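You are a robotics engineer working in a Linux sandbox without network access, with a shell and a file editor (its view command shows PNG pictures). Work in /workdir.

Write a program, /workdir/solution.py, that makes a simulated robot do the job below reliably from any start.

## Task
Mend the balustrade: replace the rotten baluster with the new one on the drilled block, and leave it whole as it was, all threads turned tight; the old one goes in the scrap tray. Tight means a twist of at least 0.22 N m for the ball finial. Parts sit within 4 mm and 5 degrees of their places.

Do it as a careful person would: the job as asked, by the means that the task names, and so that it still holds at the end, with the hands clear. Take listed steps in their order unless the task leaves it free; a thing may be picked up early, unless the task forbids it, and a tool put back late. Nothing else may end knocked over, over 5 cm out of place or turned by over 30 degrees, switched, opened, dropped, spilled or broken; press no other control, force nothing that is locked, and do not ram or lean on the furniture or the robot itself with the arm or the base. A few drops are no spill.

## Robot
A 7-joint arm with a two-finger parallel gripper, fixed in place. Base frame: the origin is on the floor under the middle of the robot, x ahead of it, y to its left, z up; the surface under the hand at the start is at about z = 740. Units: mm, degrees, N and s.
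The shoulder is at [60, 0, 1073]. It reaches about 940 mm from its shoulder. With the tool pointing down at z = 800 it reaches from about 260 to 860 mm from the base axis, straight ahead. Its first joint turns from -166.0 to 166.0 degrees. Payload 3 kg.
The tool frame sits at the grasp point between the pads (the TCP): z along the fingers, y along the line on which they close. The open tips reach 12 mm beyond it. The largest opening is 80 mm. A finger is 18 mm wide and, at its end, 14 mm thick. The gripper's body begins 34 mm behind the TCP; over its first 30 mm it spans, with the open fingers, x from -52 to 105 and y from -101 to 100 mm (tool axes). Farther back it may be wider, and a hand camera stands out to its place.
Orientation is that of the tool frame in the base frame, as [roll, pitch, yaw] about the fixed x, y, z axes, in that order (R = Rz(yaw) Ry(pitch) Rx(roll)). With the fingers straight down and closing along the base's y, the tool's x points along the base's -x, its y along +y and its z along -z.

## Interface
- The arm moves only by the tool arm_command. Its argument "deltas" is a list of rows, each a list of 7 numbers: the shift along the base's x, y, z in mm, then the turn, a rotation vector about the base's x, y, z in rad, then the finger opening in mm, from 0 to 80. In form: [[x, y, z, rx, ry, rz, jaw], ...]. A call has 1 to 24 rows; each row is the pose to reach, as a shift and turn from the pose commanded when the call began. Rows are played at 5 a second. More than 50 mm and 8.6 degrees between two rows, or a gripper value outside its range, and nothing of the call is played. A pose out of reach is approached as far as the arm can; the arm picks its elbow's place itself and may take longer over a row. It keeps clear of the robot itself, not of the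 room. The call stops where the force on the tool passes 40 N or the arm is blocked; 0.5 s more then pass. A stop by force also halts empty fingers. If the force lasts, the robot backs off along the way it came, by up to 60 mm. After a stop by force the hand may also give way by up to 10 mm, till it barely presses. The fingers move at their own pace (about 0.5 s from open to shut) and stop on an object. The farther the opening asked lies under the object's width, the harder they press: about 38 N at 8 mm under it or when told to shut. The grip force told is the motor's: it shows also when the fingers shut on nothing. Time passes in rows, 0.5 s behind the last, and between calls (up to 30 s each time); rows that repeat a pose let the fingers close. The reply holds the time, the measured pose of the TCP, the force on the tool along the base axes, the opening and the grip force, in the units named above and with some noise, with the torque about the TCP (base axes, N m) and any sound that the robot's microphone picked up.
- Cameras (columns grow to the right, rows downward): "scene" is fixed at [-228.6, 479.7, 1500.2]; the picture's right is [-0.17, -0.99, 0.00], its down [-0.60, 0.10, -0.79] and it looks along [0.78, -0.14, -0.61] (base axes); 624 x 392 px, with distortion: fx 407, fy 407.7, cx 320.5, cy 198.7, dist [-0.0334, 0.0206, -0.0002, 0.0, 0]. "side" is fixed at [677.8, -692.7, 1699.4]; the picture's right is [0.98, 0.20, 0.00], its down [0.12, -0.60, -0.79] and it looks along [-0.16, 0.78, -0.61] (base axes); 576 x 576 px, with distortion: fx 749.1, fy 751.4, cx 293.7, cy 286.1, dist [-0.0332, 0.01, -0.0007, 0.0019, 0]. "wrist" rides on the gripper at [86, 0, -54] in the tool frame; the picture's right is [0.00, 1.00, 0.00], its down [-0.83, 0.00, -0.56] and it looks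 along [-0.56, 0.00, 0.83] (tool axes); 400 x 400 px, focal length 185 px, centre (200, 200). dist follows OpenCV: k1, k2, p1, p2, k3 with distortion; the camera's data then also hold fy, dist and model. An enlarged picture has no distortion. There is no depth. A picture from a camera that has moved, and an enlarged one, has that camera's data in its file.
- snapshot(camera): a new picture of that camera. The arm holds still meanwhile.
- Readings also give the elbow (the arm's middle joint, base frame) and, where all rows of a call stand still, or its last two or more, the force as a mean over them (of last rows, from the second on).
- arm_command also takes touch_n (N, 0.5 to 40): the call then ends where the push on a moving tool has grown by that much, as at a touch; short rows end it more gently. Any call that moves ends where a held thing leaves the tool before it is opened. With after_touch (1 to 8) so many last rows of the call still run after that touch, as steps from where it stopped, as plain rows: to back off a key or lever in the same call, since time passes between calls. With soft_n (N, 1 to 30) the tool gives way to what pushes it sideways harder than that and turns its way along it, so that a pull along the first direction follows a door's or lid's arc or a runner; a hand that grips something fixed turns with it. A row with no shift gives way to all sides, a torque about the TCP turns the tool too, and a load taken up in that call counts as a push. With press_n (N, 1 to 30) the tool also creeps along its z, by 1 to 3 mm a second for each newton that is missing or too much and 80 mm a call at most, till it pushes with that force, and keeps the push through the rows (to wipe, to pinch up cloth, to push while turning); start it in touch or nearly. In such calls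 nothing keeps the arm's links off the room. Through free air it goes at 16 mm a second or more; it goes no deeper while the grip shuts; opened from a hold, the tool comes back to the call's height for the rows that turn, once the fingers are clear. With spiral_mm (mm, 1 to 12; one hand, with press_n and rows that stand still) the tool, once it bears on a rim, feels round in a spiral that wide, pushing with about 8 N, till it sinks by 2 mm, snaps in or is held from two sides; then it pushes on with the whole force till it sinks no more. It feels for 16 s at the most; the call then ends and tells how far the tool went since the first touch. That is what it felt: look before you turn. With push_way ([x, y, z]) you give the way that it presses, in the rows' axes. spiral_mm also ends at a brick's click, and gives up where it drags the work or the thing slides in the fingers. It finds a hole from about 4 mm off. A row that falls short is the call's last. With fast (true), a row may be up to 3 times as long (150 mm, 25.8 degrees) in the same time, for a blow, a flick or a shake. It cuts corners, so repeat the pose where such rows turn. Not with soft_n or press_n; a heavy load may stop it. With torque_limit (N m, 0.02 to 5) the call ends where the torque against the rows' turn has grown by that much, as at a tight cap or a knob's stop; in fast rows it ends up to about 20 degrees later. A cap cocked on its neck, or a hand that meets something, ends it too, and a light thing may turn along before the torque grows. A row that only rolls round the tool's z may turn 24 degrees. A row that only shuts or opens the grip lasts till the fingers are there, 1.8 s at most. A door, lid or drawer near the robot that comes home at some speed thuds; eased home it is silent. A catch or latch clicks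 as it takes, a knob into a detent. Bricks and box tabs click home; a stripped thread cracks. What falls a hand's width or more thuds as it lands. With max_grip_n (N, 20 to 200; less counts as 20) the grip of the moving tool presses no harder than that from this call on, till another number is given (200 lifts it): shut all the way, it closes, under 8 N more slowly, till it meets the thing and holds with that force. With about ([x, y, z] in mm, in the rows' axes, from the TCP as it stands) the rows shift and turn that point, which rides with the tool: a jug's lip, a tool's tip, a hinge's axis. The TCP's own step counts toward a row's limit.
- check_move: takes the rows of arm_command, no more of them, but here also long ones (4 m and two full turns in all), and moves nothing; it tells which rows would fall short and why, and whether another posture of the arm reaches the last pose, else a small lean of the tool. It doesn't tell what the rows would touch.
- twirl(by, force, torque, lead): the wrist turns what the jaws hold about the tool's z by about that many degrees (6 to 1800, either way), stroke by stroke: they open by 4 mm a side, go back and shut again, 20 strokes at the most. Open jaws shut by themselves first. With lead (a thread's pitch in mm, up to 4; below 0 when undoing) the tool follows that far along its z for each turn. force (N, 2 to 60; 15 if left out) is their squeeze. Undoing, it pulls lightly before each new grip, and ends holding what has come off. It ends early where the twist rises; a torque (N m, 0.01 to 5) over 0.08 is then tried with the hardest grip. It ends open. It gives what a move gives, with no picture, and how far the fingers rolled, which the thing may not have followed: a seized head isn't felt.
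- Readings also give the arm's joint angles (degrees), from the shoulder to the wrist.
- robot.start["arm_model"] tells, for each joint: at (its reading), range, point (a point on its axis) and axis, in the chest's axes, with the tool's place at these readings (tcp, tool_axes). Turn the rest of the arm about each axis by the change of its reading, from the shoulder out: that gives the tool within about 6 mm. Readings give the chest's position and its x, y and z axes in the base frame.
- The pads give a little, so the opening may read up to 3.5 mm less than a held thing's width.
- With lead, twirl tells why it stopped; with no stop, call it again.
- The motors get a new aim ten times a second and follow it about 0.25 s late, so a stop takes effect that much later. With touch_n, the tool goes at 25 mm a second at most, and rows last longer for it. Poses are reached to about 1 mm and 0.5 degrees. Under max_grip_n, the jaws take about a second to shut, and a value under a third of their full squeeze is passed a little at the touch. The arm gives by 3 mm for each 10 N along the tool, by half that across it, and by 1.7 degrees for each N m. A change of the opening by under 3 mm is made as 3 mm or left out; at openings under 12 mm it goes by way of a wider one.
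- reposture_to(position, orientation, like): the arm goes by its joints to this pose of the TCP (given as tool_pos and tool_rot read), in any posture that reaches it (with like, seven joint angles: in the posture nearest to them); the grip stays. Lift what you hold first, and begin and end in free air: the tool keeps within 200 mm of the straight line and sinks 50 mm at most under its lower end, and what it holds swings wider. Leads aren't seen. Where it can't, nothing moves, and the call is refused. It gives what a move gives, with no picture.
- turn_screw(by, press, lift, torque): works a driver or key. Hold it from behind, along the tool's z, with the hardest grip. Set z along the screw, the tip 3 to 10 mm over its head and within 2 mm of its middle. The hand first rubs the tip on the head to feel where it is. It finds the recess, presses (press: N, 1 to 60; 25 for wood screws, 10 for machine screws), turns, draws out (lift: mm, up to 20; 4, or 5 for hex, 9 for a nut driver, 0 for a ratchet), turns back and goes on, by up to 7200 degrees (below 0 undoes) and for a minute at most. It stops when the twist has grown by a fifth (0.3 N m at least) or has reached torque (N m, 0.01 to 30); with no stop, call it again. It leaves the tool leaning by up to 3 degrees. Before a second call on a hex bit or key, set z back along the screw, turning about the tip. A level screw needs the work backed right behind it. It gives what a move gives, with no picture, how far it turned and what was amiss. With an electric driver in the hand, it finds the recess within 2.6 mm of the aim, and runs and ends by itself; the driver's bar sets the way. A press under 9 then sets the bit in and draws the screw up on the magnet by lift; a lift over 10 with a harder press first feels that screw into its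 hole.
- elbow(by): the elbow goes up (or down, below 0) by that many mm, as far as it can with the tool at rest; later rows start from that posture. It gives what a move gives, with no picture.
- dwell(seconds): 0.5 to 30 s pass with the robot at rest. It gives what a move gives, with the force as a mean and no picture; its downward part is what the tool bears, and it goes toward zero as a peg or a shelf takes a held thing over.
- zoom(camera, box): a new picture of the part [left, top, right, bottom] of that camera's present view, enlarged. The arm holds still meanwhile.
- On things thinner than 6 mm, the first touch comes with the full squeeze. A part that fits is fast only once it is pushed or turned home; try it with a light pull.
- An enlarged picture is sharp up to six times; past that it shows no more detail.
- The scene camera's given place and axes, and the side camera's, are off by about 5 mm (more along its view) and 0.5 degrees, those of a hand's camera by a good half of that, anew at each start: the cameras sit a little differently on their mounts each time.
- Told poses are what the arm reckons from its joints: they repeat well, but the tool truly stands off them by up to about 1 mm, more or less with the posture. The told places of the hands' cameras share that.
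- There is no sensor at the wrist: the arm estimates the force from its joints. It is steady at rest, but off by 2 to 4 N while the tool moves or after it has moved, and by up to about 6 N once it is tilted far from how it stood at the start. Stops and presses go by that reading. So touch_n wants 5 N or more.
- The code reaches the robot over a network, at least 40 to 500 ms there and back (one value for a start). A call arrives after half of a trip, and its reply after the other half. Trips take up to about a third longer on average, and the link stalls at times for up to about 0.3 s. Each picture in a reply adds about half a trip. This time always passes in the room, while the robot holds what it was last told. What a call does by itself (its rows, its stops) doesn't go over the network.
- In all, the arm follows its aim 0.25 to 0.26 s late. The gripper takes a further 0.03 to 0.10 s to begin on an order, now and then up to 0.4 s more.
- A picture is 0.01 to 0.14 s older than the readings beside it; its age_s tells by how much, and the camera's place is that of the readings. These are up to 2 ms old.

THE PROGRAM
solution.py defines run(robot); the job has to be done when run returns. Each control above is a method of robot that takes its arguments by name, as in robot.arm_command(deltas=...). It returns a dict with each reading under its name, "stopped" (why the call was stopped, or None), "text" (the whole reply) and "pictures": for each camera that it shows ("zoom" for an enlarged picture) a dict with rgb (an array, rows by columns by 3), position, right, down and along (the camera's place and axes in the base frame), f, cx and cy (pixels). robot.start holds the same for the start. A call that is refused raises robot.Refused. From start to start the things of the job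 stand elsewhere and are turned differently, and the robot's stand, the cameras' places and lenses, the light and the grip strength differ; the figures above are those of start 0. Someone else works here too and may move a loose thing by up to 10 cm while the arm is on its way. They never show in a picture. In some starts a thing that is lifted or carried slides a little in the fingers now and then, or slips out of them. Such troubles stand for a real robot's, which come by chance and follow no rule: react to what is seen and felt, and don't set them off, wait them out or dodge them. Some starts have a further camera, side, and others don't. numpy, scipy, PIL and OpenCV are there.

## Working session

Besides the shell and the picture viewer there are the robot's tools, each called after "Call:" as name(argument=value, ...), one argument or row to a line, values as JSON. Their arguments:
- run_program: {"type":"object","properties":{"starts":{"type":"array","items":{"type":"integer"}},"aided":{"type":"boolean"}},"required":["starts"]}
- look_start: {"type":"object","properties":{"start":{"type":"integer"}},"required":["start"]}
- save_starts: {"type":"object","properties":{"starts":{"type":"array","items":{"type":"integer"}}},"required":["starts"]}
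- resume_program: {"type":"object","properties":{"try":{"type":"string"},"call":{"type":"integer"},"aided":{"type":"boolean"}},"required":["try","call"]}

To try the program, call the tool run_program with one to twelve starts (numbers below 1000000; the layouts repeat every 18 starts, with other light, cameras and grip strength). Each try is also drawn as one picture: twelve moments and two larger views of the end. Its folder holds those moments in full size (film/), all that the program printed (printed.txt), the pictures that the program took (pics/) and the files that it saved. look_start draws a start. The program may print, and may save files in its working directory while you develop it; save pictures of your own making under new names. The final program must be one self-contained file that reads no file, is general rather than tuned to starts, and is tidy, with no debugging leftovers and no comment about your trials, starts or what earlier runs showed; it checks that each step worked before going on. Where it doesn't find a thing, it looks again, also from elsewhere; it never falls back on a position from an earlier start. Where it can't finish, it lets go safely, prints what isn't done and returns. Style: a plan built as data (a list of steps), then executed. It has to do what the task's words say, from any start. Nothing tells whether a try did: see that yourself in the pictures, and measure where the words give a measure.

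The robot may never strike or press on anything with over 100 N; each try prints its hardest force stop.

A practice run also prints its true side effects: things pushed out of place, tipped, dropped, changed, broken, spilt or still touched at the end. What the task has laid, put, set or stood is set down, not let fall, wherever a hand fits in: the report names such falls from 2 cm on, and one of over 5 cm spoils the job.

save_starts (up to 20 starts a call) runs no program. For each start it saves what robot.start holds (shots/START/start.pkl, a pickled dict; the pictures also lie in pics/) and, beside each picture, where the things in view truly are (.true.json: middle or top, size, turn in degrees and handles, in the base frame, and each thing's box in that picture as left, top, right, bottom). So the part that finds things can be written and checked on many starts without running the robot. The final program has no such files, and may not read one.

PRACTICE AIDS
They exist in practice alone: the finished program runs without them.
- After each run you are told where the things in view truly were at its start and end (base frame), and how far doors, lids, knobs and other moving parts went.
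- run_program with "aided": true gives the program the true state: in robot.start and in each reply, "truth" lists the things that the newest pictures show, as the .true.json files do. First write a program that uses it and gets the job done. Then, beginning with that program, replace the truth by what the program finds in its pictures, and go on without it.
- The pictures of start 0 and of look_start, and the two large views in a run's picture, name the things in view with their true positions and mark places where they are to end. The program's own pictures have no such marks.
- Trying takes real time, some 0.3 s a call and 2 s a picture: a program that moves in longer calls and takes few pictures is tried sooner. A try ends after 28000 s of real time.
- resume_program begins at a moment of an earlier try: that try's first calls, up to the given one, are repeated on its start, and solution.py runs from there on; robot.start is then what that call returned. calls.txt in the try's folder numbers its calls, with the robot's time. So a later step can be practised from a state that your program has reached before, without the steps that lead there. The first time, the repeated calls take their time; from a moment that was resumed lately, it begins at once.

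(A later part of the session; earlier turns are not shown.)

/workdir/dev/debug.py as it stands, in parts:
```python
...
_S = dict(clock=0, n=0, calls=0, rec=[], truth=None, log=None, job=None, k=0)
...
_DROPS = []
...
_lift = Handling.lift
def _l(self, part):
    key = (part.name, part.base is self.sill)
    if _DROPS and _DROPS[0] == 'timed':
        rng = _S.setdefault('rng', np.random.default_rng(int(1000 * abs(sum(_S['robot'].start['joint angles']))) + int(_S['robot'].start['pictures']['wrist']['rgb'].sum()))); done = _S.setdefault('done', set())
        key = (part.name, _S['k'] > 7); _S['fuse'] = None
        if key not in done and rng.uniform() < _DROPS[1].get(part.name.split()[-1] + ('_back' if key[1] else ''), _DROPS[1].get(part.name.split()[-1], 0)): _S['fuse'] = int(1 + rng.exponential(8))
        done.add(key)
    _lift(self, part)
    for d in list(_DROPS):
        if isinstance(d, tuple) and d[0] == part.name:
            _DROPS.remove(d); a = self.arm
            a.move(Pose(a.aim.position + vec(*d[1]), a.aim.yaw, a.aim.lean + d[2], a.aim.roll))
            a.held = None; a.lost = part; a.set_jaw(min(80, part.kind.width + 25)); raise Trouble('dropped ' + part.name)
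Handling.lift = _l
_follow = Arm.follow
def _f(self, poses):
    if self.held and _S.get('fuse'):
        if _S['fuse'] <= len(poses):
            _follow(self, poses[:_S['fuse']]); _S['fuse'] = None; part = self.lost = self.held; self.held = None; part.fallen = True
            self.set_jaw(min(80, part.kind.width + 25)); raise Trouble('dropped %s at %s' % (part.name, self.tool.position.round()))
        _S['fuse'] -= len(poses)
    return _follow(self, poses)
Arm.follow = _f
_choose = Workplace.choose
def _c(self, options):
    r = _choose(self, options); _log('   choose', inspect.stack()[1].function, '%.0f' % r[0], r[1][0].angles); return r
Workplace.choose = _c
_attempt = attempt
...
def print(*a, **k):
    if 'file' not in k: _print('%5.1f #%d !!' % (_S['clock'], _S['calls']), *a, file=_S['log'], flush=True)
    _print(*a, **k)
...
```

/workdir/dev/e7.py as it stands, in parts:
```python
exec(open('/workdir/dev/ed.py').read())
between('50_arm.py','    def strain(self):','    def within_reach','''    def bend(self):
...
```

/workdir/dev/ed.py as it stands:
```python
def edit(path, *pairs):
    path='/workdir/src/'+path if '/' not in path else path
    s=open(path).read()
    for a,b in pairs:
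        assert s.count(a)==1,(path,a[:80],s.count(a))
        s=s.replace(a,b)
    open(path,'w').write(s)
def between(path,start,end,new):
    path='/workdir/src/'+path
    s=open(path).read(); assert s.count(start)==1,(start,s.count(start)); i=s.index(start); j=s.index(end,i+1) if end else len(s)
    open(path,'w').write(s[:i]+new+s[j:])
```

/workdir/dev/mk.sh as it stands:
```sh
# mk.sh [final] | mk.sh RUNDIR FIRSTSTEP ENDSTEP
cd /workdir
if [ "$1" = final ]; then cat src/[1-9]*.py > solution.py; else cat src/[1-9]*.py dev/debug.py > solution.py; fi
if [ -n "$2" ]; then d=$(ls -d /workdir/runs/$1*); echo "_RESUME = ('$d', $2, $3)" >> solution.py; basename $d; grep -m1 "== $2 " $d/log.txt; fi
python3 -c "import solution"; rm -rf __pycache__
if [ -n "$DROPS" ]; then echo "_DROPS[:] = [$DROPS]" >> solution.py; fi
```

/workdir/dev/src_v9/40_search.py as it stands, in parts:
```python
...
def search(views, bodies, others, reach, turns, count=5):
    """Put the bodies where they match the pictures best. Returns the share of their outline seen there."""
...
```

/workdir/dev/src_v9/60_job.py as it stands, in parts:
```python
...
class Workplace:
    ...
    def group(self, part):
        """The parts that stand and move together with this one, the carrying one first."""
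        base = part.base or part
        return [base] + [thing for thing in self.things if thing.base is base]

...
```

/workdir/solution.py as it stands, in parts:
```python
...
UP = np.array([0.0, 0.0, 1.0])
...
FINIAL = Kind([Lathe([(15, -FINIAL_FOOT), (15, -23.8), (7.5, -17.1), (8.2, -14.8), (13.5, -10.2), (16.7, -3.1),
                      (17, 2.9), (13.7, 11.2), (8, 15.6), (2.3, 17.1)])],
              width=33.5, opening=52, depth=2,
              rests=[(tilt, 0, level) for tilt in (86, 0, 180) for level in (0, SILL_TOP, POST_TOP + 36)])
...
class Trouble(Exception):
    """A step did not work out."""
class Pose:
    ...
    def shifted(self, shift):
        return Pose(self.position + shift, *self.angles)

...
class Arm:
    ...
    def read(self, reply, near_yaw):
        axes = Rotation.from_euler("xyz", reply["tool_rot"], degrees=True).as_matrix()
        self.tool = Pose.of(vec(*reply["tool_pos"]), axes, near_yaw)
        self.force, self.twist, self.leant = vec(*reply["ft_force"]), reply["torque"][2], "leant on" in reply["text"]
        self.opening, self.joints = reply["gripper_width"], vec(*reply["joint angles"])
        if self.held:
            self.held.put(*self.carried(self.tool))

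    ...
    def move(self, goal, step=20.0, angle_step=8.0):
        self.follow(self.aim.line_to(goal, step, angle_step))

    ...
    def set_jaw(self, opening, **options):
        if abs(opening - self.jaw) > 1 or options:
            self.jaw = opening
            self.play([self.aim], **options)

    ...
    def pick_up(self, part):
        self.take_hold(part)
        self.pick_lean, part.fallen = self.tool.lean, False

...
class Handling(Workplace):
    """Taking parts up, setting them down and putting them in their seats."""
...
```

```bash
cd /workdir && python3 - <<'EOF'
exec(open('/workdir/dev/ed.py').read())
edit('/workdir/dev/debug.py', ("    _lift(self, part)\n    for d in list(_DROPS):", """    if _DROPS and _DROPS[0] == 'stud' and part.kind is FINIAL and part.base is self.sill and _stud(part, 'off'):
        self.arm.pick_up(part); part.base = None; h = _S['rng'].uniform(2, 14); self.arm.move(self.arm.aim.shifted(h * UP), step=4); _drop(self.arm, 'off %.0f' % h)
    _lift(self, part)
    for d in list(_DROPS):"""),
("Handling.lift = _l\n", """Handling.lift = _l
def _stud(part, phase):
    rng = _S.setdefault('rng', np.random.default_rng(int(1000 * abs(sum(_S['robot'].start['joint angles']))) + int(_S['robot'].start['pictures']['wrist']['rgb'].sum()))); done = _S.setdefault('done', set())
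    if (part.name, phase) in done: return False
    done.add((part.name, phase)); return rng.uniform() < _DROPS[1]
def _drop(a, tag):
    part = a.lost = a.held; a.held = None; part.fallen = True; a.set_jaw(45); raise Trouble('dropped %s %s' % (part.name, tag))
_hover = Handling.hover
def _h(self, origin, yaw):
    _hover(self, origin, yaw); part = self.arm.held
    if _DROPS and _DROPS[0] == 'stud' and part.kind is FINIAL and _stud(part, 'on'):
        h = _S['rng'].uniform(0, 8); self.arm.move(self.arm.aim.shifted(-h * UP), step=4); _drop(self.arm, 'on %.0f' % (8 - h))
Handling.hover = _h
"""))
EOF
DROPS="'stud', 0.6" sh dev/mk.sh; tail -2 solution.py; cat dev/sum.sh
```

```text
    finally: pickle.dump(_S['rec'], open('rec.pkl', 'wb')); pickle.dump(_fits, open('fits.pkl', 'wb')); _S['log'].close()
_DROPS[:] = ['stud', 0.6]
# sum.sh RUNPREFIX : step times and troubles
for d in /workdir/runs/$1*; do echo "$(basename $d): $(grep '== ' $d/log.txt | awk '{printf "%s@%d ", $4, $1}')"; grep '!!' $d/log.txt | cut -c1-150 | head -8; done
```

Call:
run_program(
  starts=[702,703,704,705,706,707,708,709],
)

```text
start 702: the program ran to its end; ended at 1290 s after 621 calls; force stops 0; side effects: none; picture: runs/100_start702/film.png
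truly, at the start (base frame, mm): balustrade sill middle [675.0, 327.0, 846.0], turned -48.0 degrees; baluster middle [621.0, 387.0, 841.0], turned -48.0 degrees; baluster middle [727.0, 102.0, 829.0], turned -20.0 degrees; baluster middle [694.0, 307.0, 841.0], turned -48.0 degrees; baluster middle [730.0, 267.0, 841.0], turned -48.0 degrees; drilled rail middle [675.0, 327.0, 913.0], turned -48.0 degrees; handrail middle [675.0, 327.0, 931.0], turned -48.0 degrees; ball finial middle [585.0, 427.0, 965.0], turned -48.0 degrees; ball finial middle [766.0, 227.0, 965.0], turned -48.0 degrees; rotten baluster middle [657.0, 347.0, 841.0], turned -48.0 degrees; scrap tray top [324.0, 536.0, 744.0], turned -45.0 degrees
truly, at the end (base frame, mm): balustrade sill middle [674.0, 327.0, 846.0], turned -48.0 degrees; baluster middle [620.0, 387.0, 841.0], turned -48.0 degrees; baluster middle [656.0, 347.0, 841.0], turned -46.0 degrees; baluster middle [693.0, 307.0, 841.0], turned -48.0 degrees; baluster middle [729.0, 267.0, 841.0], turned -48.0 degrees; drilled rail middle [674.0, 327.0, 913.0], turned -48.0 degrees; handrail middle [674.0, 328.0, 931.0], turned -48.0 degrees; ball finial middle [584.0, 427.0, 965.0], turned 36.0 degrees; ball finial middle [765.0, 227.0, 965.0], turned -6.0 degrees; rotten baluster middle [323.0, 535.0, 757.0], turned -45.0 degrees; scrap tray top [324.0, 536.0, 744.0], turned -45.0 degrees
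unscrew the first finial: dropped first finial off 14
The second finial is tight; it held 0.46 N m.
screw the first finial tight: dropped first finial on 7
The first finial is tight; it held 0.55 N m.
The balustrade is mended.

start 703: the program ran to its end; ended at 1874 s after 1031 calls; force stops 0; side effects: none; picture: runs/100_start703/film.png
truly, at the start (base frame, mm): balustrade sill middle [782.0, 310.0, 846.0], turned -61.0 degrees; baluster middle [743.0, 381.0, 841.0], turned -61.0 degrees; baluster middle [522.0, 147.0, 829.0], turned -54.0 degrees; baluster middle [796.0, 286.0, 841.0], turned -61.0 degrees; baluster middle [822.0, 239.0, 841.0], turned -61.0 degrees; drilled rail middle [782.0, 310.0, 913.0], turned -61.0 degrees; handrail middle [782.0, 310.0, 931.0], turned -61.0 degrees; ball finial middle [716.0, 428.0, 965.0], turned -61.0 degrees; ball finial middle [849.0, 192.0, 965.0], turned -61.0 degrees; rotten baluster middle [769.0, 333.0, 841.0], turned -61.0 degrees; scrap tray top [452.0, 442.0, 744.0], turned -26.0 degrees
truly, at the end (base frame, mm): balustrade sill middle [792.0, 294.0, 846.0], turned -50.0 degrees; baluster middle [741.0, 356.0, 841.0], turned -50.0 degrees; baluster middle [522.0, 147.0, 829.0], turned -54.0 degrees; baluster middle [809.0, 273.0, 841.0], turned -50.0 degrees; baluster middle [844.0, 232.0, 841.0], turned -50.0 degrees; drilled rail middle [793.0, 294.0, 913.0], turned -51.0 degrees; handrail middle [793.0, 294.0, 931.0], turned -51.0 degrees; ball finial middle [706.0, 398.0, 972.0], turned 65.0 degrees; ball finial middle [781.0, -50.0, 763.0], turned 91.0 degrees; rotten baluster middle [775.0, 315.0, 841.0], turned -50.0 degrees; scrap tray top [452.0, 442.0,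 744.0], turned -26.0 degrees
unscrew the second finial: the arm was stopped (the pose was not reached)
unscrew the second finial: the second finial does not come loose
unscrew the second finial: the second finial does not come off
unscrew the second finial: the second finial does not come off
Not done: unscrew the second finial; lift the handrail off; lift the drilled rail off; find the rotten baluster; lay the rotten baluster in the tray; put the new baluster in; put the drilled rail back; put the handrail back; screw the second finial tight; screw the first finial tight; set the balustrade straight; check the balustrade; stand clear

start 704: the program ran to its end; ended at 1487 s after 777 calls; force stops 0; side effects: none; picture: runs/100_start704/film.png
truly, at the start (base frame, mm): balustrade sill middle [727.0, 185.0, 846.0], turned -24.0 degrees; baluster middle [653.0, 217.0, 841.0], turned -24.0 degrees; baluster middle [599.0, 42.0, 829.0], turned -67.0 degrees; baluster middle [752.0, 174.0, 841.0], turned -24.0 degrees; baluster middle [802.0, 152.0, 841.0], turned -24.0 degrees; drilled rail middle [727.0, 185.0, 913.0], turned -24.0 degrees; handrail middle [727.0, 185.0, 931.0], turned -24.0 degrees; ball finial middle [604.0, 239.0, 965.0], turned -24.0 degrees; ball finial middle [851.0, 131.0, 965.0], turned -24.0 degrees; rotten baluster middle [703.0, 195.0, 841.0], turned -24.0 degrees; scrap tray top [359.0, 430.0, 744.0], turned -45.0 degrees
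truly, at the end (base frame, mm): balustrade sill middle [728.0, 185.0, 846.0], turned -23.0 degrees; baluster middle [654.0, 217.0, 841.0], turned -23.0 degrees; baluster middle [703.0, 195.0, 841.0], turned 55.0 degrees; baluster middle [753.0, 174.0, 841.0], turned -23.0 degrees; baluster middle [802.0, 153.0, 841.0], turned -23.0 degrees; drilled rail middle [728.0, 186.0, 913.0], turned -23.0 degrees; handrail middle [728.0, 185.0, 931.0], turned -23.0 degrees; ball finial middle [604.0, 238.0, 965.0], turned -163.0 degrees; ball finial middle [852.0, 132.0, 965.0], turned -19.0 degrees; rotten baluster middle [359.0, 428.0, 757.0], turned 135.0 degrees; scrap tray top [359.0, 430.0, 744.0], turned -45.0 degrees
unscrew the first finial: dropped first finial off 8
unscrew the second finial: dropped second finial off 7
The second finial is tight; it held 0.53 N m.
screw the first finial tight: dropped first finial on 3
The first finial is tight; it held 0.84 N m.
The balustrade is mended.

start 705: the program ran to its end; ended at 1018 s after 533 calls; force stops 0; side effects: none; picture: runs/100_start705/film.png
truly, at the start (base frame, mm): balustrade sill middle [466.0, 552.0, 846.0], turned -32.0 degrees; baluster middle [398.0, 595.0, 841.0], turned -32.0 degrees; baluster middle [246.0, 515.0, 829.0], turned -65.0 degrees; baluster middle [489.0, 538.0, 841.0], turned -32.0 degrees; baluster middle [535.0, 509.0, 841.0], turned -32.0 degrees; drilled rail middle [466.0, 552.0, 913.0], turned -32.0 degrees; handrail middle [466.0, 552.0, 931.0], turned -32.0 degrees; ball finial middle [352.0, 623.0, 965.0], turned -32.0 degrees; ball finial middle [581.0, 481.0, 965.0], turned -32.0 degrees; rotten baluster middle [444.0, 566.0, 841.0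], turned -32.0 degrees; scrap tray top [79.0, 720.0, 744.0], turned 138.0 degrees
truly, at the end (base frame, mm): balustrade sill middle [466.0, 552.0, 846.0], turned -32.0 degrees; baluster middle [398.0, 595.0, 841.0], turned -32.0 degrees; baluster middle [443.0, 567.0, 841.0], turned -47.0 degrees; baluster middle [490.0, 538.0, 841.0], turned -32.0 degrees; baluster middle [535.0, 509.0, 841.0], turned -32.0 degrees; drilled rail middle [466.0, 552.0, 913.0], turned -32.0 degrees; handrail middle [467.0, 552.0, 931.0], turned -32.0 degrees; ball finial middle [352.0, 624.0, 965.0], turned -160.0 degrees; ball finial middle [581.0, 481.0, 965.0], turned 152.0 degrees; rotten baluster middle [80.0, 720.0, 757.0], turned -42.0 degrees; scrap tray top [79.0, 720.0, 744.0], turned 138.0 degrees
unscrew the second finial: dropped second finial off 5
The second finial is tight; it held 0.51 N m.
The first finial is tight; it held 0.67 N m.
The balustrade is mended.

start 706: the program ran to its end; ended at 1403 s after 793 calls; force stops 0; side effects: none; picture: runs/100_start706/film.png
truly, at the start (base frame, mm): balustrade sill middle [582.0, -368.0, 846.0], turned -81.0 degrees; baluster middle [570.0, -288.0, 841.0], turned -81.0 degrees; baluster middle [380.0, -298.0, 829.0], turned -53.0 degrees; baluster middle [586.0, -395.0, 841.0], turned -81.0 degrees; baluster middle [594.0, -448.0, 841.0], turned -81.0 degrees; drilled rail middle [582.0, -368.0, 913.0], turned -81.0 degrees; handrail middle [582.0, -368.0, 931.0], turned -81.0 degrees; ball finial middle [562.0, -235.0, 965.0], turned -81.0 degrees; ball finial middle [602.0, -502.0, 965.0], turned -81.0 degrees; rotten baluster middle [578.0, -342.0, 841.0], turned -81.0 degrees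; scrap tray top [458.0, 150.0, 744.0], turned -90.0 degrees
truly, at the end (base frame, mm): balustrade sill middle [582.0, -370.0, 846.0], turned -82.0 degrees; baluster middle [570.0, -290.0, 841.0], turned -82.0 degrees; baluster middle [578.0, -343.0, 841.0], turned 55.0 degrees; baluster middle [586.0, -396.0, 841.0], turned -82.0 degrees; baluster middle [593.0, -449.0, 841.0], turned -82.0 degrees; drilled rail middle [583.0, -370.0, 913.0], turned -82.0 degrees; handrail middle [582.0, -369.0, 931.0], turned -82.0 degrees; ball finial middle [563.0, -236.0, 965.0], turned -23.0 degrees; ball finial middle [601.0, -503.0, 965.0], turned -107.0 degrees; rotten baluster middle [464.0, 152.0, 757.0], turned -90.0 degrees; scrap tray top [458.0, 150.0, 744.0], turned -90.0 degrees; drilled block middle [379.0, -297.0, 752.0], turned -53.0 degrees
unscrew the first finial: dropped first finial off 9
screw the second finial tight: dropped second finial on 3
The second finial is tight; it held 0.69 N m.
screw the first finial tight: dropped first finial on 4
The first finial is tight; it held 0.43 N m.
The balustrade is mended.

start 707: the program ran to its end; ended at 1343 s after 606 calls; force stops 0; side effects: none; picture: runs/100_start707/film.png
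truly, at the start (base frame, mm): balustrade sill middle [584.0, 348.0, 846.0], turned -28.0 degrees; baluster middle [512.0, 386.0, 841.0], turned -28.0 degrees; baluster middle [409.0, 222.0, 829.0], turned -10.0 degrees; baluster middle [607.0, 336.0, 841.0], turned -28.0 degrees; baluster middle [655.0, 310.0, 841.0], turned -28.0 degrees; drilled rail middle [584.0, 348.0, 913.0], turned -28.0 degrees; handrail middle [584.0, 348.0, 931.0], turned -28.0 degrees; ball finial middle [464.0, 412.0, 965.0], turned -28.0 degrees; ball finial middle [703.0, 285.0, 965.0], turned -28.0 degrees; rotten baluster middle [560.0, 361.0, 841.0], turned -28.0 degrees; scrap tray top [41.0, 677.0, 744.0], turned -45.0 degrees
truly, at the end (base frame, mm): balustrade sill middle [584.0, 348.0, 846.0], turned -28.0 degrees; baluster middle [512.0, 386.0, 841.0], turned -28.0 degrees; baluster middle [560.0, 361.0, 841.0], turned 78.0 degrees; baluster middle [608.0, 335.0, 841.0], turned -28.0 degrees; baluster middle [655.0, 310.0, 841.0], turned -28.0 degrees; drilled rail middle [584.0, 349.0, 913.0], turned -28.0 degrees; handrail middle [584.0, 348.0, 931.0], turned -28.0 degrees; ball finial middle [465.0, 412.0, 965.0], turned -3.0 degrees; ball finial middle [703.0, 284.0, 965.0], turned 10.0 degrees; rotten baluster middle [33.0, 673.0, 757.0], turned 136.0 degrees; scrap tray top [41.0, 678.0, 744.0], turned -45.0 degrees; drilled block middle [409.0, 222.0, 752.0], turned -10.0 degrees
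unscrew the first finial: dropped first finial off 12
screw the second finial tight: dropped second finial on 7
The second finial is tight; it held 0.67 N m.
screw the first finial tight: dropped first finial on 0
The first finial is tight; it held 0.54 N m.
The balustrade is mended.

start 708: the program ran to its end; ended at 1360 s after 708 calls; force stops 0; side effects: none; picture: runs/100_start708/film.png
truly, at the start (base frame, mm): balustrade sill middle [692.0, 330.0, 846.0], turned -16.0 degrees; baluster middle [614.0, 352.0, 841.0], turned -16.0 degrees; baluster middle [505.0, 138.0, 829.0], turned -71.0 degrees; baluster middle [718.0, 322.0, 841.0], turned -16.0 degrees; baluster middle [770.0, 307.0, 841.0], turned -16.0 degrees; drilled rail middle [692.0, 330.0, 913.0], turned -16.0 degrees; handrail middle [692.0, 330.0, 931.0], turned -16.0 degrees; ball finial middle [563.0, 367.0, 965.0], turned -16.0 degrees; ball finial middle [822.0, 292.0, 965.0], turned -16.0 degrees; rotten baluster middle [666.0, 337.0, 841.0], turned -16.0 degrees; scrap tray top [253.0, 536.0, 744.0], turned -45.0 degrees
truly, at the end (base frame, mm): balustrade sill middle [692.0, 331.0, 846.0], turned -16.0 degrees; baluster middle [614.0, 353.0, 841.0], turned -23.0 degrees; baluster middle [666.0, 338.0, 841.0], turned 45.0 degrees; baluster middle [718.0, 324.0, 841.0], turned -16.0 degrees; baluster middle [770.0, 309.0, 841.0], turned -16.0 degrees; drilled rail middle [691.0, 331.0, 913.0], turned -16.0 degrees; handrail middle [693.0, 331.0, 931.0], turned -16.0 degrees; ball finial middle [562.0, 368.0, 965.0], turned 23.0 degrees; ball finial middle [822.0, 294.0, 965.0], turned -30.0 degrees; rotten baluster middle [249.0, 534.0, 757.0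], turned -45.0 degrees; scrap tray top [253.0, 536.0, 744.0], turned -45.0 degrees; drilled block middle [505.0, 138.0, 752.0], turned -71.0 degrees
unscrew the first finial: dropped first finial off 6
unscrew the first finial: the first finial does not come away
unscrew the second finial: dropped second finial off 3
screw the second finial tight: dropped second finial on 1
The second finial is tight; it held 0.51 N m.
screw the first finial tight: dropped first finial on 5
The first finial is tight; it held 0.45 N m.
The balustrade is mended.

start 709: the program ran to its end; ended at 1476 s after 778 calls; force stops 0; side effects: none; picture: runs/100_start709/film.png
truly, at the start (base frame, mm): balustrade sill middle [600.0, 488.0, 846.0], turned -70.0 degrees; baluster middle [572.0, 565.0, 841.0], turned -70.0 degrees; baluster middle [358.0, 276.0, 829.0], turned -29.0 degrees; baluster middle [609.0, 463.0, 841.0], turned -70.0 degrees; baluster middle [627.0, 412.0, 841.0], turned -70.0 degrees; drilled rail middle [600.0, 488.0, 913.0], turned -70.0 degrees; handrail middle [600.0, 488.0, 931.0], turned -70.0 degrees; ball finial middle [554.0, 616.0, 965.0], turned -70.0 degrees; ball finial middle [645.0, 361.0, 965.0], turned -70.0 degrees; rotten baluster middle [591.0, 514.0, 841.0], turned -70.0 degrees; scrap tray top [41.0, 677.0, 744.0], turned -45.0 degrees; scrap tray middle [41.0, 677.0, 755.0], turned -45.0 degrees
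truly, at the end (base frame, mm): balustrade sill middle [599.0, 487.0, 846.0], turned -71.0 degrees; baluster middle [572.0, 564.0, 841.0], turned -71.0 degrees; baluster middle [590.0, 512.0, 841.0], turned -128.0 degrees; baluster middle [608.0, 462.0, 841.0], turned -71.0 degrees; baluster middle [626.0, 411.0, 841.0], turned -71.0 degrees; drilled rail middle [600.0, 487.0, 913.0], turned -71.0 degrees; handrail middle [600.0, 488.0, 931.0], turned -71.0 degrees; ball finial middle [555.0, 615.0, 965.0], turned 12.0 degrees; ball finial middle [644.0, 360.0, 965.0], turned -172.0 degrees; rotten baluster middle [35.0, 671.0, 757.0], turned 135.0 degrees; scrap tray top [41.0, 678.0, 744.0], turned -45.0 degrees; drilled block middle [358.0, 276.0, 752.0], turned -29.0 degrees
unscrew the second finial: dropped second finial off 4
put the new baluster in: the new baluster slipped out
screw the second finial tight: dropped second finial on 1
The second finial is tight; it held 0.45 N m.
screw the first finial tight: dropped first finial on 3
The first finial is tight; it held 0.60 N m.
The balustrade is mended.
```

```bash
cd /workdir && grep -n "!!\|== \|torque grew" runs/100_start703/log.txt | cut -c1-190 | head -60
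```

```text
1:  0.0 #0 == 0 find the balustrade
7: 21.5 #8 == 1 look the bench over
12: 38.3 #16 == 2 unscrew the first finial
129:346.3 #127 == 3 unscrew the second finial
145:371.2 #140 !! unscrew the second finial: the arm was stopped (the pose was not reached)
148:374.2 #142 == 3 unscrew the second finial
215:459.6 #198    spin_up<unscrew<take_off_finial 20 {'torque_limit': 0.4} [717.2 427.7 970.2] F [-0.5 -0.4 -0.4] Tz 0.47 w 32.9 stopped in row 2: the torque grew by the amount asked; the co
247:505.3 #225    spin_up<unscrew<take_off_finial 20 {'torque_limit': 0.4} [717.1 428.  970.1] F [ 2.8  0.1 -0.3] Tz 0.49 w 32.9 stopped in row 2: the torque grew by the amount asked; the co
524:844.5 #456 !! unscrew the second finial: the second finial does not come loose
527:848.2 #458 == 3 unscrew the second finial
958:1537.6 #833 !! unscrew the second finial: the second finial does not come off
961:1540.6 #835 == 3 unscrew the second finial
1199:1869.2 #1030 !! unscrew the second finial: the second finial does not come off
1201:1873.6 #1031 !! Not done: unscrew the second finial; lift the handrail off; lift the drilled rail off; find the rotten baluster; lay the rotten baluster in the tray; put the new baluste
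```

```bash
cd /workdir && awk 'index($0,"== 3 "){f=1} f' runs/100_start703/log.txt | sed -E 's/ +/ /g; s/\[ /[/g' | cut -c1-200 | head -130
```

```text
346.3 #127 == 3 unscrew the second finial
346.3 #127 choose reach_for 17 [52.1 0. 0. ]
352.2 #128 hop<travel<reach_for 23 [706.2 421.7 1035.3] F [-0.7 0.4 -1.1] Tz 0.13 w 51.8 J 36 48 -6 51 4 80 -20 sw 5
352.2 #129 fit10 confirm<locate v17 sill 8 0.92 [785.4 310.4 739.1] yaw 119.5 tilt 0.1 d [3.7 0.8 -0.4] 
352.2 #129 fit11 confirm<locate v17 second finial 1 0.92 [719.4 427.6 970.3] yaw 119.5 tilt 0.2 d [0.2 0. 0.4] 
354.3 #130 hop<reach_for<grip_ball 2 [719.1 427.2 1011.8] F [-0.5 0.1 -0.6] Tz 0.16 w 51.8 J 35 54 -6 44 5 81 -20 sw 6
357.4 #131 reach_for<grip_ball<inch 9 {'touch_n': 8} [719. 428. 969.6] F [0.1 -0.5 -1.1] Tz 0.03 w 51.8 J 36 53 -6 50 4 75 -20 sw 5
357.4 #132 fit12 confirm<reach_for v18 second finial 1 0.95 [718.8 427.2 970.4] yaw 119.6 tilt 0.3 d [-0.6 -0.4 0.1] 
359.2 #133 move<reach_for<grip_ball 1 [719. 428. 969.8] F [0.2 -0.5 -1.1] Tz 0.02 w 51.8 J 36 53 -6 50 4 75 -20 sw 5
362.7 #134 inch<loosen<unscrew 8 {'max_grip_n': 200} [718.1 427.8 969.6] F [0.7 0.6 -1.1] Tz -0.08 w 33.6 J 36 53 -6 51 4 74 -20 sw 5
364.0 #135 inch<loosen<unscrew 2 [718.6 429.6 977.1] F [-1. 3.5 13.1] Tz -0.06 w 31.8 J 35 53 -5 50 4 75 -24 sw 5
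365.3 #136 inch<loosen<unscrew 2 [718.3 429. 973.5] F [-1.3 7.2 20.7] Tz -0.17 w 32.9 J 36 53 -5 51 5 74 -38 sw 5
366.6 #137 inch<loosen<unscrew 2 [717.7 428.1 970.1] F [-6. 2.8 17.5] Tz -0.27 w 32.5 J 34 53 -3 51 3 74 -51 sw 3
367.7 #138 inch<loosen<unscrew 1 [717.7 428.1 970.1] F [-4.8 2.9 13.4] Tz -0.22 w 32.5 J 34 53 -3 51 3 74 -51 sw 3
369.4 #139 inch<loosen<unscrew 1 [717.6 428.1 970. ] F [0.1 0.4 -0.5] Tz 0.01 w 51.4 J 34 53 -3 51 3 74 -51 sw 3
371.2 #140 move<release<inch 4 [718.4 423.9 1005.1] F [0.3 -0.7 -0.7] Tz -0.09 w 51.4 J 34 53 -3 45 3 80 -51 sw 3
371.2 #140 !! unscrew the second finial: the arm was stopped (the pose was not reached)
372.4 #141 recover<g<attempt 1 [718.4 423.9 1005.5] F [0. -0.3 -1. ] Tz 0.05 w 69.6 J 34 53 -3 45 3 81 -52 sw 3
374.2 #142 move<recover<g 4 [706.2 416.1 1050.3] F [0.1 1. -1.6] Tz 0.08 w 69.6 J 34 48 -3 49 2 83 -52 sw 3
374.2 #142 == 3 unscrew the second finial
374.2 #142 choose reach_for 15 [7. 10. 0.]
377.5 #143 hop<travel<reach_for 10 [707.3 426.4 1034. ] F [0.1 0.7 -1.4] Tz -0.01 w 51.4 J 44 40 -15 68 6 62 23 sw 11
377.5 #144 fit13 confirm<locate v19 sill 8 0.88 [785.9 311. 738.8] yaw 119.8 tilt 0.1 d [0.4 0.6 -0.3] 
377.5 #144 fit14 confirm<locate v19 second finial 1 0.94 [718.9 427.8 970.2] yaw 119.8 tilt 0.3 d [0.2 0.3 0.5] 
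379.7 #145 hop<reach_for<grip_ball 2 [712. 427.4 1011.2] F [0.5 0. -1.2] Tz 0.06 w 51.4 J 44 42 -15 68 6 60 23 sw 11
382.8 #146 reach_for<grip_ball<inch 9 {'touch_n': 8} [719.2 428.7 969.9] F [0. -0.5 -0.4] Tz 0.09 w 51.4 J 45 46 -16 68 8 57 22 sw 13
382.8 #147 fit15 confirm<reach_for v20 second finial 1 0.96 [718.3 427.4 970.5] yaw 119.8 tilt 0.6 d [-0.6 -0.4 0.3] 
384.5 #148 move<reach_for<grip_ball 1 [718.6 428.2 969.6] F [-0.2 0.4 -0.7] Tz 0.1 w 51.4 J 45 45 -16 69 8 57 22 sw 13
387.0 #149 inch<loosen<unscrew 8 {'max_grip_n': 200} [718.7 428.2 969.5] F [0.1 0.2 -0.5] Tz 0.13 w 33.6 J 45 45 -16 69 8 57 22 sw 13
388.3 #150 inch<loosen<unscrew 2 [718.5 428.2 969.8] F [-1.6 0.7 3.2] Tz -0.55 w 33.6 J 44 45 -16 69 8 56 20 sw 12
389.6 #151 inch<loosen<unscrew 2 [718. 427.9 970.5] F [-2.3 -1.3 3.7] Tz -0.43 w 33.2 J 43 45 -14 70 8 56 15 sw 11
390.9 #152 inch<loosen<unscrew 2 [717.5 427.7 970.6] F [-4.4 -0.4 4.4] Tz -0.27 w 32.9 J 42 44 -13 70 8 56 11 sw 10
392.1 #153 inch<loosen<unscrew 1 [717.7 427.8 970.7] F [-3.5 -0.1 1.2] Tz -0.09 w 32.9 J 42 44 -13 70 8 56 11 sw 10
394.2 #154 inch<loosen<unscrew 1 [717.3 427.5 970.2] F [-0.6 0.8 -1.4] Tz 0.07 w 51.8 J 42 44 -13 70 8 55 11 sw 10
395.9 #155 move<release<inch 4 [711.1 425.9 1014.2] F [0. -0.2 -1.5] Tz -0.15 w 51.8 J 42 41 -13 70 7 59 11 sw 9
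395.9 #156 fit16 confirm<locate v21 sill 8 0.89 [786.3 310.8 739.2] yaw 119.9 tilt 0.1 d [0.4 -0.1 0.3] 
395.9 #156 fit17 confirm<locate v21 second finial 1 0.95 [719.2 427.6 970.3] yaw 119.9 tilt 0.6 d [0.7 0.3 0.1] 
395.9 #156 choose reach_for 15 [14. 10. 0.]
398.2 #157 hop<travel<reach_for 2 [708.5 425.1 1033.6] F [0.2 0.4 -0.2] Tz 0.04 w 51.8 J 44 39 -14 69 7 61 16 sw 10
398.2 #158 fit18 confirm<locate v22 sill 8 0.87 [786.1 310.8 739.4] yaw 119.9 tilt 0.1 d [-0.2 -0.1 0.2] 
398.2 #158 fit19 confirm<locate v22 second finial 1 0.95 [719.1 427.5 970.8] yaw 119.9 tilt 0.7 d [-0. 0.1 0.3] 
400.2 #159 hop<reach_for<grip_ball 2 [712. 425.8 1012.3] F [0.8 0.1 -0.6] Tz 0.07 w 51.8 J 43 41 -14 70 7 59 16 sw 10
403.4 #160 reach_for<grip_ball<inch 9 {'touch_n': 8} [719.4 428.3 970.3] F [0.1 0.6 -0.2] Tz 0.28 w 51.8 J 42 45 -13 69 7 56 16 sw 10
403.4 #161 fit20 confirm<reach_for v23 second finial 1 0.94 [718.4 427.4 970.6] yaw 119.9 tilt 0.9 d [-0.6 -0.1 -0.3] 
405.1 #162 move<reach_for<grip_ball 1 [718.3 428.4 970.5] F [0.4 1.4 -0.4] Tz 0.2 w 51.8 J 43 45 -13 70 7 56 16 sw 11
407.6 #163 inch<loosen<unscrew 8 {'max_grip_n': 200} [718.3 428.1 970.3] F [0.7 1.4 -0.4] Tz 0.11 w 33.2 J 43 45 -13 70 7 56 16 sw 10
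409.0 #164 inch<loosen<unscrew 2 [717.9 428. 970.4] F [-2.4 -2.6 4.2] Tz -0.32 w 32.9 J 42 44 -12 70 7 55 12 sw 10
410.3 #165 inch<loosen<unscrew 2 [718.1 428.3 970.7] F [-2.6 -0.7 3.8] Tz -0.19 w 32.5 J 41 44 -11 70 7 55 8 sw 9
411.6 #166 inch<loosen<unscrew 2 [717.6 428.1 970.9] F [-3.3 -1.7 3.7] Tz -0.18 w 32.2 J 40 44 -10 71 7 55 4 sw 8
412.9 #167 inch<loosen<unscrew 2 [717.9 428.3 971. ] F [-1.6 -0.7 3.6] Tz -0.34 w 32.2 J 39 44 -9 71 7 54 0 sw 7
414.2 #168 inch<loosen<unscrew 2 [717.5 428.1 970.8] F [-1.9 -0.7 2.7] Tz -0.37 w 32.2 J 38 43 -8 71 7 54 -3 sw 6
415.5 #169 inch<loosen<unscrew 2 [718.1 428.4 970.8] F [-2.5 -1.9 2.7] Tz -0.29 w 32.5 J 37 44 -7 70 7 55 -8 sw 6
416.6 #170 inch<loosen<unscrew 1 [717.5 428.2 970.7] F [-1.2 -2.2 0.3] Tz -0.05 w 32.5 J 37 43 -7 71 7 54 -8 sw 5
417.9 #171 inch<loosen<unscrew 1 [718.9 428.4 969.6] F [1.2 0.3 -1.1] Tz 0.13 w 51.4 J 37 44 -7 70 7 55 -8 sw 6
419.6 #172 move<release<inch 4 [712.8 423. 1014.4] F [0.2 0.1 -1.4] Tz 0.13 w 51.4 J 37 40 -7 71 6 58 -8 sw 5
419.6 #173 fit21 confirm<locate v24 sill 8 0.91 [786.6 311.4 738.9] yaw 119.9 tilt 0.1 d [0.5 0.6 -0.5] 
419.6 #173 fit22 confirm<locate v24 second finial 1 0.95 [719.6 428.2 970.1] yaw 119.9 tilt 0.9 d [0.8 0.2 0.2] 
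419.6 #173 choose reach_for 15 [21. 10. 0.]
422.1 #174 hop<travel<reach_for 3 [708.7 425.3 1033.6] F [1.6 0.3 -1.4] Tz 0.14 w 51.4 J 41 39 -11 70 5 61 9 sw 7
422.1 #175 fit23 confirm<locate v25 sill 8 0.88 [786.4 310.9 739.2] yaw 119.9 tilt 0.1 d [-0.1 -0.4 0.3] 
422.1 #175 fit24 confirm<locate v25 second finial 1 0.94 [719.4 427.7 970.6] yaw 119.9 tilt 0.9 d [-0.1 0. 0.2] 
424.1 #176 hop<reach_for<grip_ball 2 [712.5 426.1 1010.7] F [-0.2 -0.2 -0.8] Tz -0.04 w 51.4 J 40 41 -10 70 5 59 9 sw 7
427.2 #177 reach_for<grip_ball<inch 9 {'touch_n': 8} [719. 427.8 969.9] F [0.3 0.4 -1.1] Tz 0.23 w 51.4 J 40 44 -10 70 6 55 9 sw 8
427.2 #178 fit25 confirm<reach_for v26 second finial 1 0.93 [718.7 427.6 970.4] yaw 119.9 tilt 1.1 d [-0.6 -0.1 -0.2] 
429.0 #179 move<reach_for<grip_ball 1 [719. 427.8 970.1] F [0.3 0.4 -1.1] Tz 0.21 w 51.4 J 40 44 -10 70 6 55 9 sw 8
431.6 #180 inch<loosen<unscrew 8 {'max_grip_n': 200} [718.9 428. 970.1] F [0. 0.5 -0.7] Tz 0.33 w 32.5 J 40 44 -10 70 6 55 9 sw 8
432.9 #181 inch<loosen<unscrew 2 [718.2 427.9 970.3] F [-2.8 0.1 4.2] Tz 0.0 w 32.2 J 41 44 -11 70 7 55 4 sw 9
434.2 #182 inch<loosen<unscrew 2 [718.9 429. 970.3] F [0.5 -0.5 3.1] Tz -0.41 w 32.5 J 38 44 -7 70 7 55 -9 sw 6
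435.4 #183 inch<loosen<unscrew 2 [719.2 429.5 970.5] F [0.8 4.7 3.7] Tz -0.34 w 32.5 J 37 44 -6 69 7 55 -13 sw 5
436.8 #184 inch<loosen<unscrew 2 [718.7 429.5 970.5] F [1.5 3.8 4.1] Tz -0.11 w 32.5 J 36 44 -5 69 7 56 -17 sw 5
438.1 #185 inch<loosen<unscrew 2 [718.9 429.8 970.6] F [0.5 2.8 3.3] Tz -0.16 w 32.2 J 35 44 -4 69 7 56 -21 sw 4
439.4 #186 inch<loosen<unscrew 2 [718.5 429.4 970.6] F [0.2 2. 4.3] Tz -0.07 w 32.2 J 34 44 -3 69 7 56 -24 sw 3
440.5 #187 inch<loosen<unscrew 1 [718.4 429.4 970.6] F [1.3 2.9 1.8] Tz 0.12 w 32.2 J 34 44 -3 69 7 56 -24 sw 3
441.8 #188 inch<loosen<unscrew 1 [719.3 428.3 969.6] F [-0.8 -0.2 -1. ] Tz 0.07 w 52.1 J 34 44 -3 69 7 56 -24 sw 3
443.7 #189 move<release<inch 4 [714. 422.1 1013.9] F [0.2 0.7 -0.5] Tz 0.05 w 52.1 J 34 40 -3 69 6 60 -24 sw 3
443.7 #190 fit26 confirm<locate v27 sill 8 0.88 [786. 311.1 739. ] yaw 120.2 tilt 0.1 d [-0.4 0.1 -0.2] 
443.7 #190 fit27 confirm<locate v27 second finial 1 0.95 [718.5 427.6 970.2] yaw 120.2 tilt 1.0 d [0.7 0.2 0.2] 
443.7 #190 choose reach_for 16 [-47. 10. 0.]
448.5 #191 hop<travel<reach_for 13 [706.6 433.9 1033.7] F [-0.3 -0.6 -1.7] Tz 0.09 w 52.1 J 47 50 -22 50 7 79 78 sw 19
448.5 #192 fit28 confirm<locate v28 sill 8 0.94 [785. 310.3 739.1] yaw 120.2 tilt 0.1 d [-1.1 -0.8 0.1] 
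448.5 #192 fit29 confirm<locate v28 second finial 1 0.93 [717.3 427.2 970.3] yaw 120.2 tilt 0.9 d [-0.1 0.4 -0. ] 
450.6 #193 hop<reach_for<grip_ball 2 [712.4 433.5 1011.5] F [0. -0.3 0.1] Tz 0.04 w 52.1 J 47 52 -22 50 7 77 78 sw 19
453.7 #194 reach_for<grip_ball<spin_up 9 {'touch_n': 8} [717.3 428.3 969.9] F [0.6 -0.1 0.1] Tz 0.03 w 52.1 J 47 53 -22 55 7 71 78 sw 19
453.7 #195 fit30 confirm<reach_for v29 second finial 1 0.93 [716.9 427.1 970.6] yaw 120.1 tilt 0.6 d [-0.4 -0.1 0.3] 
455.4 #196 move<reach_for<grip_ball 1 [717.3 428.3 970. ] F [0.6 -0.2 0.1] Tz 0.04 w 52.1 J 47 53 -22 55 7 71 78 sw 19
458.3 #197 spin_up<unscrew<take_off_finial 8 {'max_grip_n': 200} [716.5 427.6 970. ] F [-1.9 -1.1 -0.4] Tz -0.15 w 32.9 J 47 53 -22 55 7 71 78 sw 19
459.6 #198 spin_up<unscrew<take_off_finial 20 {'torque_limit': 0.4} [717.2 427.7 970.2] F [-0.5 -0.4 -0.4] Tz 0.47 w 32.9 stopped in row 2: the torque grew by the amount asked; the commanded pose is n
460.9 #199 let_go<release<spin_up 1 [716.3 427.5 970.3] F [-0.5 0. -1.9] Tz -0.08 w 51.8 J 48 53 -24 56 9 71 76 sw 20
462.6 #200 move<release<spin_up 4 [710.9 432.6 1014.1] F [-0.6 0.3 -1.6] Tz 0.12 w 51.8 J 48 51 -24 52 9 76 77 sw 20
462.6 #200 choose reach_for 12 [52. 0. 0.]
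467.3 #201 hop<travel<reach_for 13 [702.8 419. 1034. ] F [0.5 -0.1 -1.4] Tz 0.17 w 51.8 J 35 47 -4 53 3 79 -19 sw 4
467.3 #202 fit31 confirm<locate v30 sill 8 0.89 [786. 311.2 738.7] yaw 120.0 tilt 0.1 d [1.1 0.9 -0.5] 
467.3 #202 fit32 confirm<locate v30 second finial 1 0.93 [719. 427.9 970.1] yaw 119.9 tilt 0.6 d [0.7 -0.3 0.4] 
469.5 #203 hop<reach_for<grip_ball 2 [717.2 427.8 1010.5] F [-0.2 0.5 -0.7] Tz 0.0 w 51.8 J 35 54 -4 44 3 81 -19 sw 4
472.6 #204 reach_for<grip_ball<inch 9 {'touch_n': 8} [717.5 428.2 968.9] F [0.3 0.3 -0.2] Tz 0.13 w 51.8 J 35 54 -4 50 3 75 -19 sw 3
472.6 #205 fit33 confirm<reach_for v31 second finial 1 0.97 [718.9 427.4 970.3] yaw 120.0 tilt 0.5 d [-0.1 -0.5 0.2] 
474.3 #206 move<reach_for<grip_ball 1 [717.5 428.2 969.2] F [0.4 0.4 -0.5] Tz -0.01 w 51.8 J 35 54 -4 50 3 75 -19 sw 4
477.1 #207 inch<loosen<unscrew 8 {'max_grip_n': 200} [717.4 427.2 969.4] F [0.1 -0.2 -0.6] Tz 0.03 w 32.5 J 35 53 -4 51 3 75 -19 sw 4
478.4 #208 inch<loosen<unscrew 2 [718. 428.1 969.5] F [-0.7 -0.9 4.2] Tz -0.07 w 32.2 J 34 54 -3 50 3 75 -23 sw 3
479.8 #209 inch<loosen<unscrew 2 [717.6 427.6 969.7] F [-1.4 -0.1 3.9] Tz -0.36 w 32.9 J 33 53 -1 50 1 75 -35 sw 0
481.1 #210 inch<loosen<unscrew 2 [717.8 427.9 969.8] F [-2.9 -1.2 4.9] Tz -0.43 w 32.9 J 33 53 0 50 0 75 -40 sw 0
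482.4 #211 inch<loosen<unscrew 2 [717.8 428.3 969.9] F [-1.3 0.4 4.6] Tz -0.51 w 32.9 J 33 53 0 50 0 75 -43 sw 0
483.7 #212 inch<loosen<unscrew 2 [717.7 427.9 970. ] F [-1.4 -0.9 3.5] Tz -0.14 w 32.5 J 32 53 0 50 0 75 -47 sw 0
485.0 #213 inch<loosen<unscrew 2 [717.7 427.8 970. ] F [-1.1 -0.7 3.9] Tz -0.27 w 32.5 J 32 53 0 50 0 75 -49 sw 0
486.1 #214 inch<loosen<unscrew 1 [717.6 427.8 970. ] F [-0.8 -0.6 1.4] Tz -0.09 w 32.5 J 32 53 0 50 0 75 -49 sw 0
487.4 #215 inch<loosen<unscrew 1 [717.7 427.6 969.1] F [0.1 -0.3 -0.1] Tz 0.05 w 52.5 J 32 53 0 50 0 75 -50 sw 0
489.1 #216 move<release<inch 4 [717.3 427.6 1014.3] F [-0.4 0.4 -1. ] Tz 0.1 w 52.5 J 32 54 1 43 0 82 -50 sw -1
489.1 #217 fit34 confirm<locate v32 sill 8 0.91 [786.2 311.3 739.2] yaw 119.9 tilt 0.1 d [0.1 0.1 0.5] 
489.1 #217 fit35 confirm<locate v32 second finial 1 0.93 [719.3 427.7 970.6] yaw 119.9 tilt 0.5 d [0.1 0.2 0.3] 
489.1 #217 choose reach_for 16 [-47. 10. 0.]
494.5 #218 hop<travel<reach_for 17 [705.7 433.3 1033.4] F [0.4 -0.3 -0.7] Tz 0.09 w 52.5 J 46 50 -20 51 5 78 80 sw 16
494.5 #219 fit36 confirm<locate v33 sill 8 0.86 [785.3 310.5 739.2] yaw 120.0 tilt 0.1 d [-0.9 -0.7 0. ] 
494.5 #219 fit37 confirm<locate v33 second finial 1 0.92 [717.9 427.6 970.6] yaw 120.0 tilt 0.5 d [-0.3 0.7 -0. ] 
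496.5 #220 hop<reach_for<grip_ball 2 [711.9 432.8 1010.6] F [0.2 0.2 -0.5] Tz 0.15 w 52.5 J 46 51 -20 51 6 76 79 sw 16
499.6 #221 reach_for<grip_ball<spin_up 9 {'touch_n': 8} [716.8 428.4 969.7] F [0.1 0.3 -1.7] Tz 0.19 w 52.5 J 46 53 -19 55 6 71 79 sw 16
499.6 #222 fit38 confirm<reach_for v34 second finial 1 0.93 [717.6 427.6 970.4] yaw 120.0 tilt 0.4 d [-0.3 -0. -0.2] 
501.4 #223 move<reach_for<grip_ball 1 [716.8 428.3 969.9] F [0. 0.2 -1.6] Tz 0.2 w 52.5 J 46 53 -19 55 6 71 79 sw 16
504.1 #224 spin_up<unscrew<take_off_finial 8 {'max_grip_n': 200} [716.7 428.3 969.9] F [0.5 0.1 -1.7] Tz 0.23 w 32.9 J 46 53 -19 55 6 71 79 sw 16
505.3 #225 spin_up<unscrew<take_off_finial 20 {'torque_limit': 0.4} [717.1 428. 970.1] F [2.8 0.1 -0.3] Tz 0.49 w 32.9 stopped in row 2: the torque grew by the amount asked; the commanded pose is now 
506.6 #226 let_go<release<spin_up 1 [716.9 428.3 970.1] F [0.3 0.3 -0.2] Tz 0.19 w 51.8 J 46 53 -19 55 5 71 78 sw 16
508.3 #227 move<release<spin_up 4 [710.6 433.5 1014.6] F [-0.3 -0.3 -0.6] Tz 0.04 w 51.8 J 46 51 -19 51 5 77 79 sw 16
508.3 #227 choose reach_for 8 [52. 0. 0.]
512.2 #228 hop<travel<reach_for 13 [704.3 419.6 1034.9] F [0.7 -0.1 -0.6] Tz 0.01 w 51.8 J 33 47 0 52 0 80 -18 sw 0
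512.2 #229 fit39 confirm<locate v35 sill 8 0.88 [786.2 311. 738.9] yaw 119.9 tilt 0.1 d [0.8 0.4 -0.3] 
512.2 #229 fit40 confirm<locate v35 second finial 1 0.93 [719.2 427.8 970.4] yaw 119.9 tilt 0.4 d [0.5 -0.3 0.3] 
514.4 #230 hop<reach_for<grip_ball 2 [719.1 427.4 1011.3] F [0.2 0.3 -0.3] Tz 0.16 w 51.8 J 33 55 0 42 0 82 -18 sw 0
517.5 #231 reach_for<grip_ball<inch 9 {'touch_n': 8} [718.9 428.1 969.4] F [0.4 0.4 -0.5] Tz 0.14 w 51.8 J 33 54 0 49 0 76 -18 sw 0
517.5 #232 fit41 confirm<reach_for v36 second finial 1 0.95 [718.9 427.3 970.4] yaw 119.9 tilt 0.3 d [-0.2 -0.4 0. ] 
519.2 #233 move<reach_for<grip_ball 1 [718.7 427.2 969.5] F [0.2 0. -0.4] Tz 0.09 w 51.8 J 33 54 0 49 0 76 -18 sw 0
521.8 #234 inch<loosen<unscrew 8 {'max_grip_n': 200} [718.4 427.8 969.6] F [-0.1 0.3 -0.6] Tz 0.14 w 32.5 J 33 54 0 49 0 76 -18 sw 0
```

```bash
cd /workdir && for d in runs/*/; do [ -f $d/log.txt ] || continue; python3 - "$d" <<'EOF'
import sys,re
d=sys.argv[1]; n=int(re.search(r'start(\d+)',d).group(1))
prev=None; out=[]; cnt=0
for l in open(d+'log.txt'):
    if re.search(r'(inch<|loosen<)',l) and ' F [' in l and 'reach_for' not in l and 'release' not in l and 'hop' not in l:
        cnt+=1
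        m=re.search(r'\[([^\]]*)\] F \[([^\]]*)\]',l); F=[float(x) for x in m.group(2).split()]
        if max(map(abs,F))>12: out.append(re.sub(' +',' ',l.strip())[:150])
if out: print(d, 'layout',n%18, cnt); print('\n'.join('    '+o for o in out[:3]))
EOF
done 2>&1 | tail -70; echo; for d in runs/*/; do n=$(echo $d | sed 's/.*start//; s/\///'); [ $((n % 18)) = 1 ] && echo -n "$d "; done
```

```text
runs/071_start303/ layout 15 64
    793.0 #394 inch<tighten<screw_on 2 [ 209.2 -321.3 970.4] F [-2.2 1.3 12.4] Tz 0.25 w 32.9 J -40 -28 -26 160 -17 45 -40 sw -12
runs/086_start523/ layout 1 176
    330.3 #150 inch<loosen<unscrew 2 [715.6 428.5 975.6] F [-1.6 2.9 24.9] Tz -0.35 w 32.6 J 26 52 12 53 -10 73 -28 sw -11
    331.3 #151 inch<loosen<unscrew 2 [715.6 428.4 974.5] F [-4.1 2.7 21.8] Tz -0.23 w 32.8 J 26 52 13 53 -10 73 -32 sw -12
    332.3 #152 inch<loosen<unscrew 2 [715.4 428.4 973.6] F [ 1. 2.4 20.8] Tz -0.18 w 32.8 J 25 53 13 53 -11 74 -36 sw -13
runs/100_start703/ layout 1 283
    364.0 #135 inch<loosen<unscrew 2 [718.6 429.6 977.1] F [-1. 3.5 13.1] Tz -0.06 w 31.8 J 35 53 -5 50 4 75 -24 sw 5
    365.3 #136 inch<loosen<unscrew 2 [718.3 429. 973.5] F [-1.3 7.2 20.7] Tz -0.17 w 32.9 J 36 53 -5 51 5 74 -38 sw 5
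    366.6 #137 inch<loosen<unscrew 2 [717.7 428.1 970.1] F [-6. 2.8 17.5] Tz -0.27 w 32.5 J 34 53 -3 51 3 74 -51 sw 3

runs/002_start1/ runs/022_start1/ runs/023_start1/ runs/033_start19/ runs/034_start19/ runs/035_start19/ runs/037_start37/ runs/038_start37/ runs/045_start109/ runs/046_start109/ runs/047_start109/ runs/048_start109/ runs/049_start109/ runs/050_start109/ runs/051_start109/ runs/052_start109/ runs/053_start109/ runs/054_start109/ runs/055_start109/ runs/056_start109/ runs/057_start127/ runs/059_start109/ runs/061_start109/ runs/063_start109/ runs/068_start217/ runs/069_start217/ runs/071_start307/ runs/078_start415/ runs/082_start415/ runs/083_start505/ runs/086_start523/ runs/087_start523/ runs/088_start523/ runs/089_start523/ runs/090_start505/ runs/091_start523/ runs/092_start523/ runs/093_start523/ runs/094_start505/ runs/095_start505/ runs/096_start613/ runs/100_start703/ 
```

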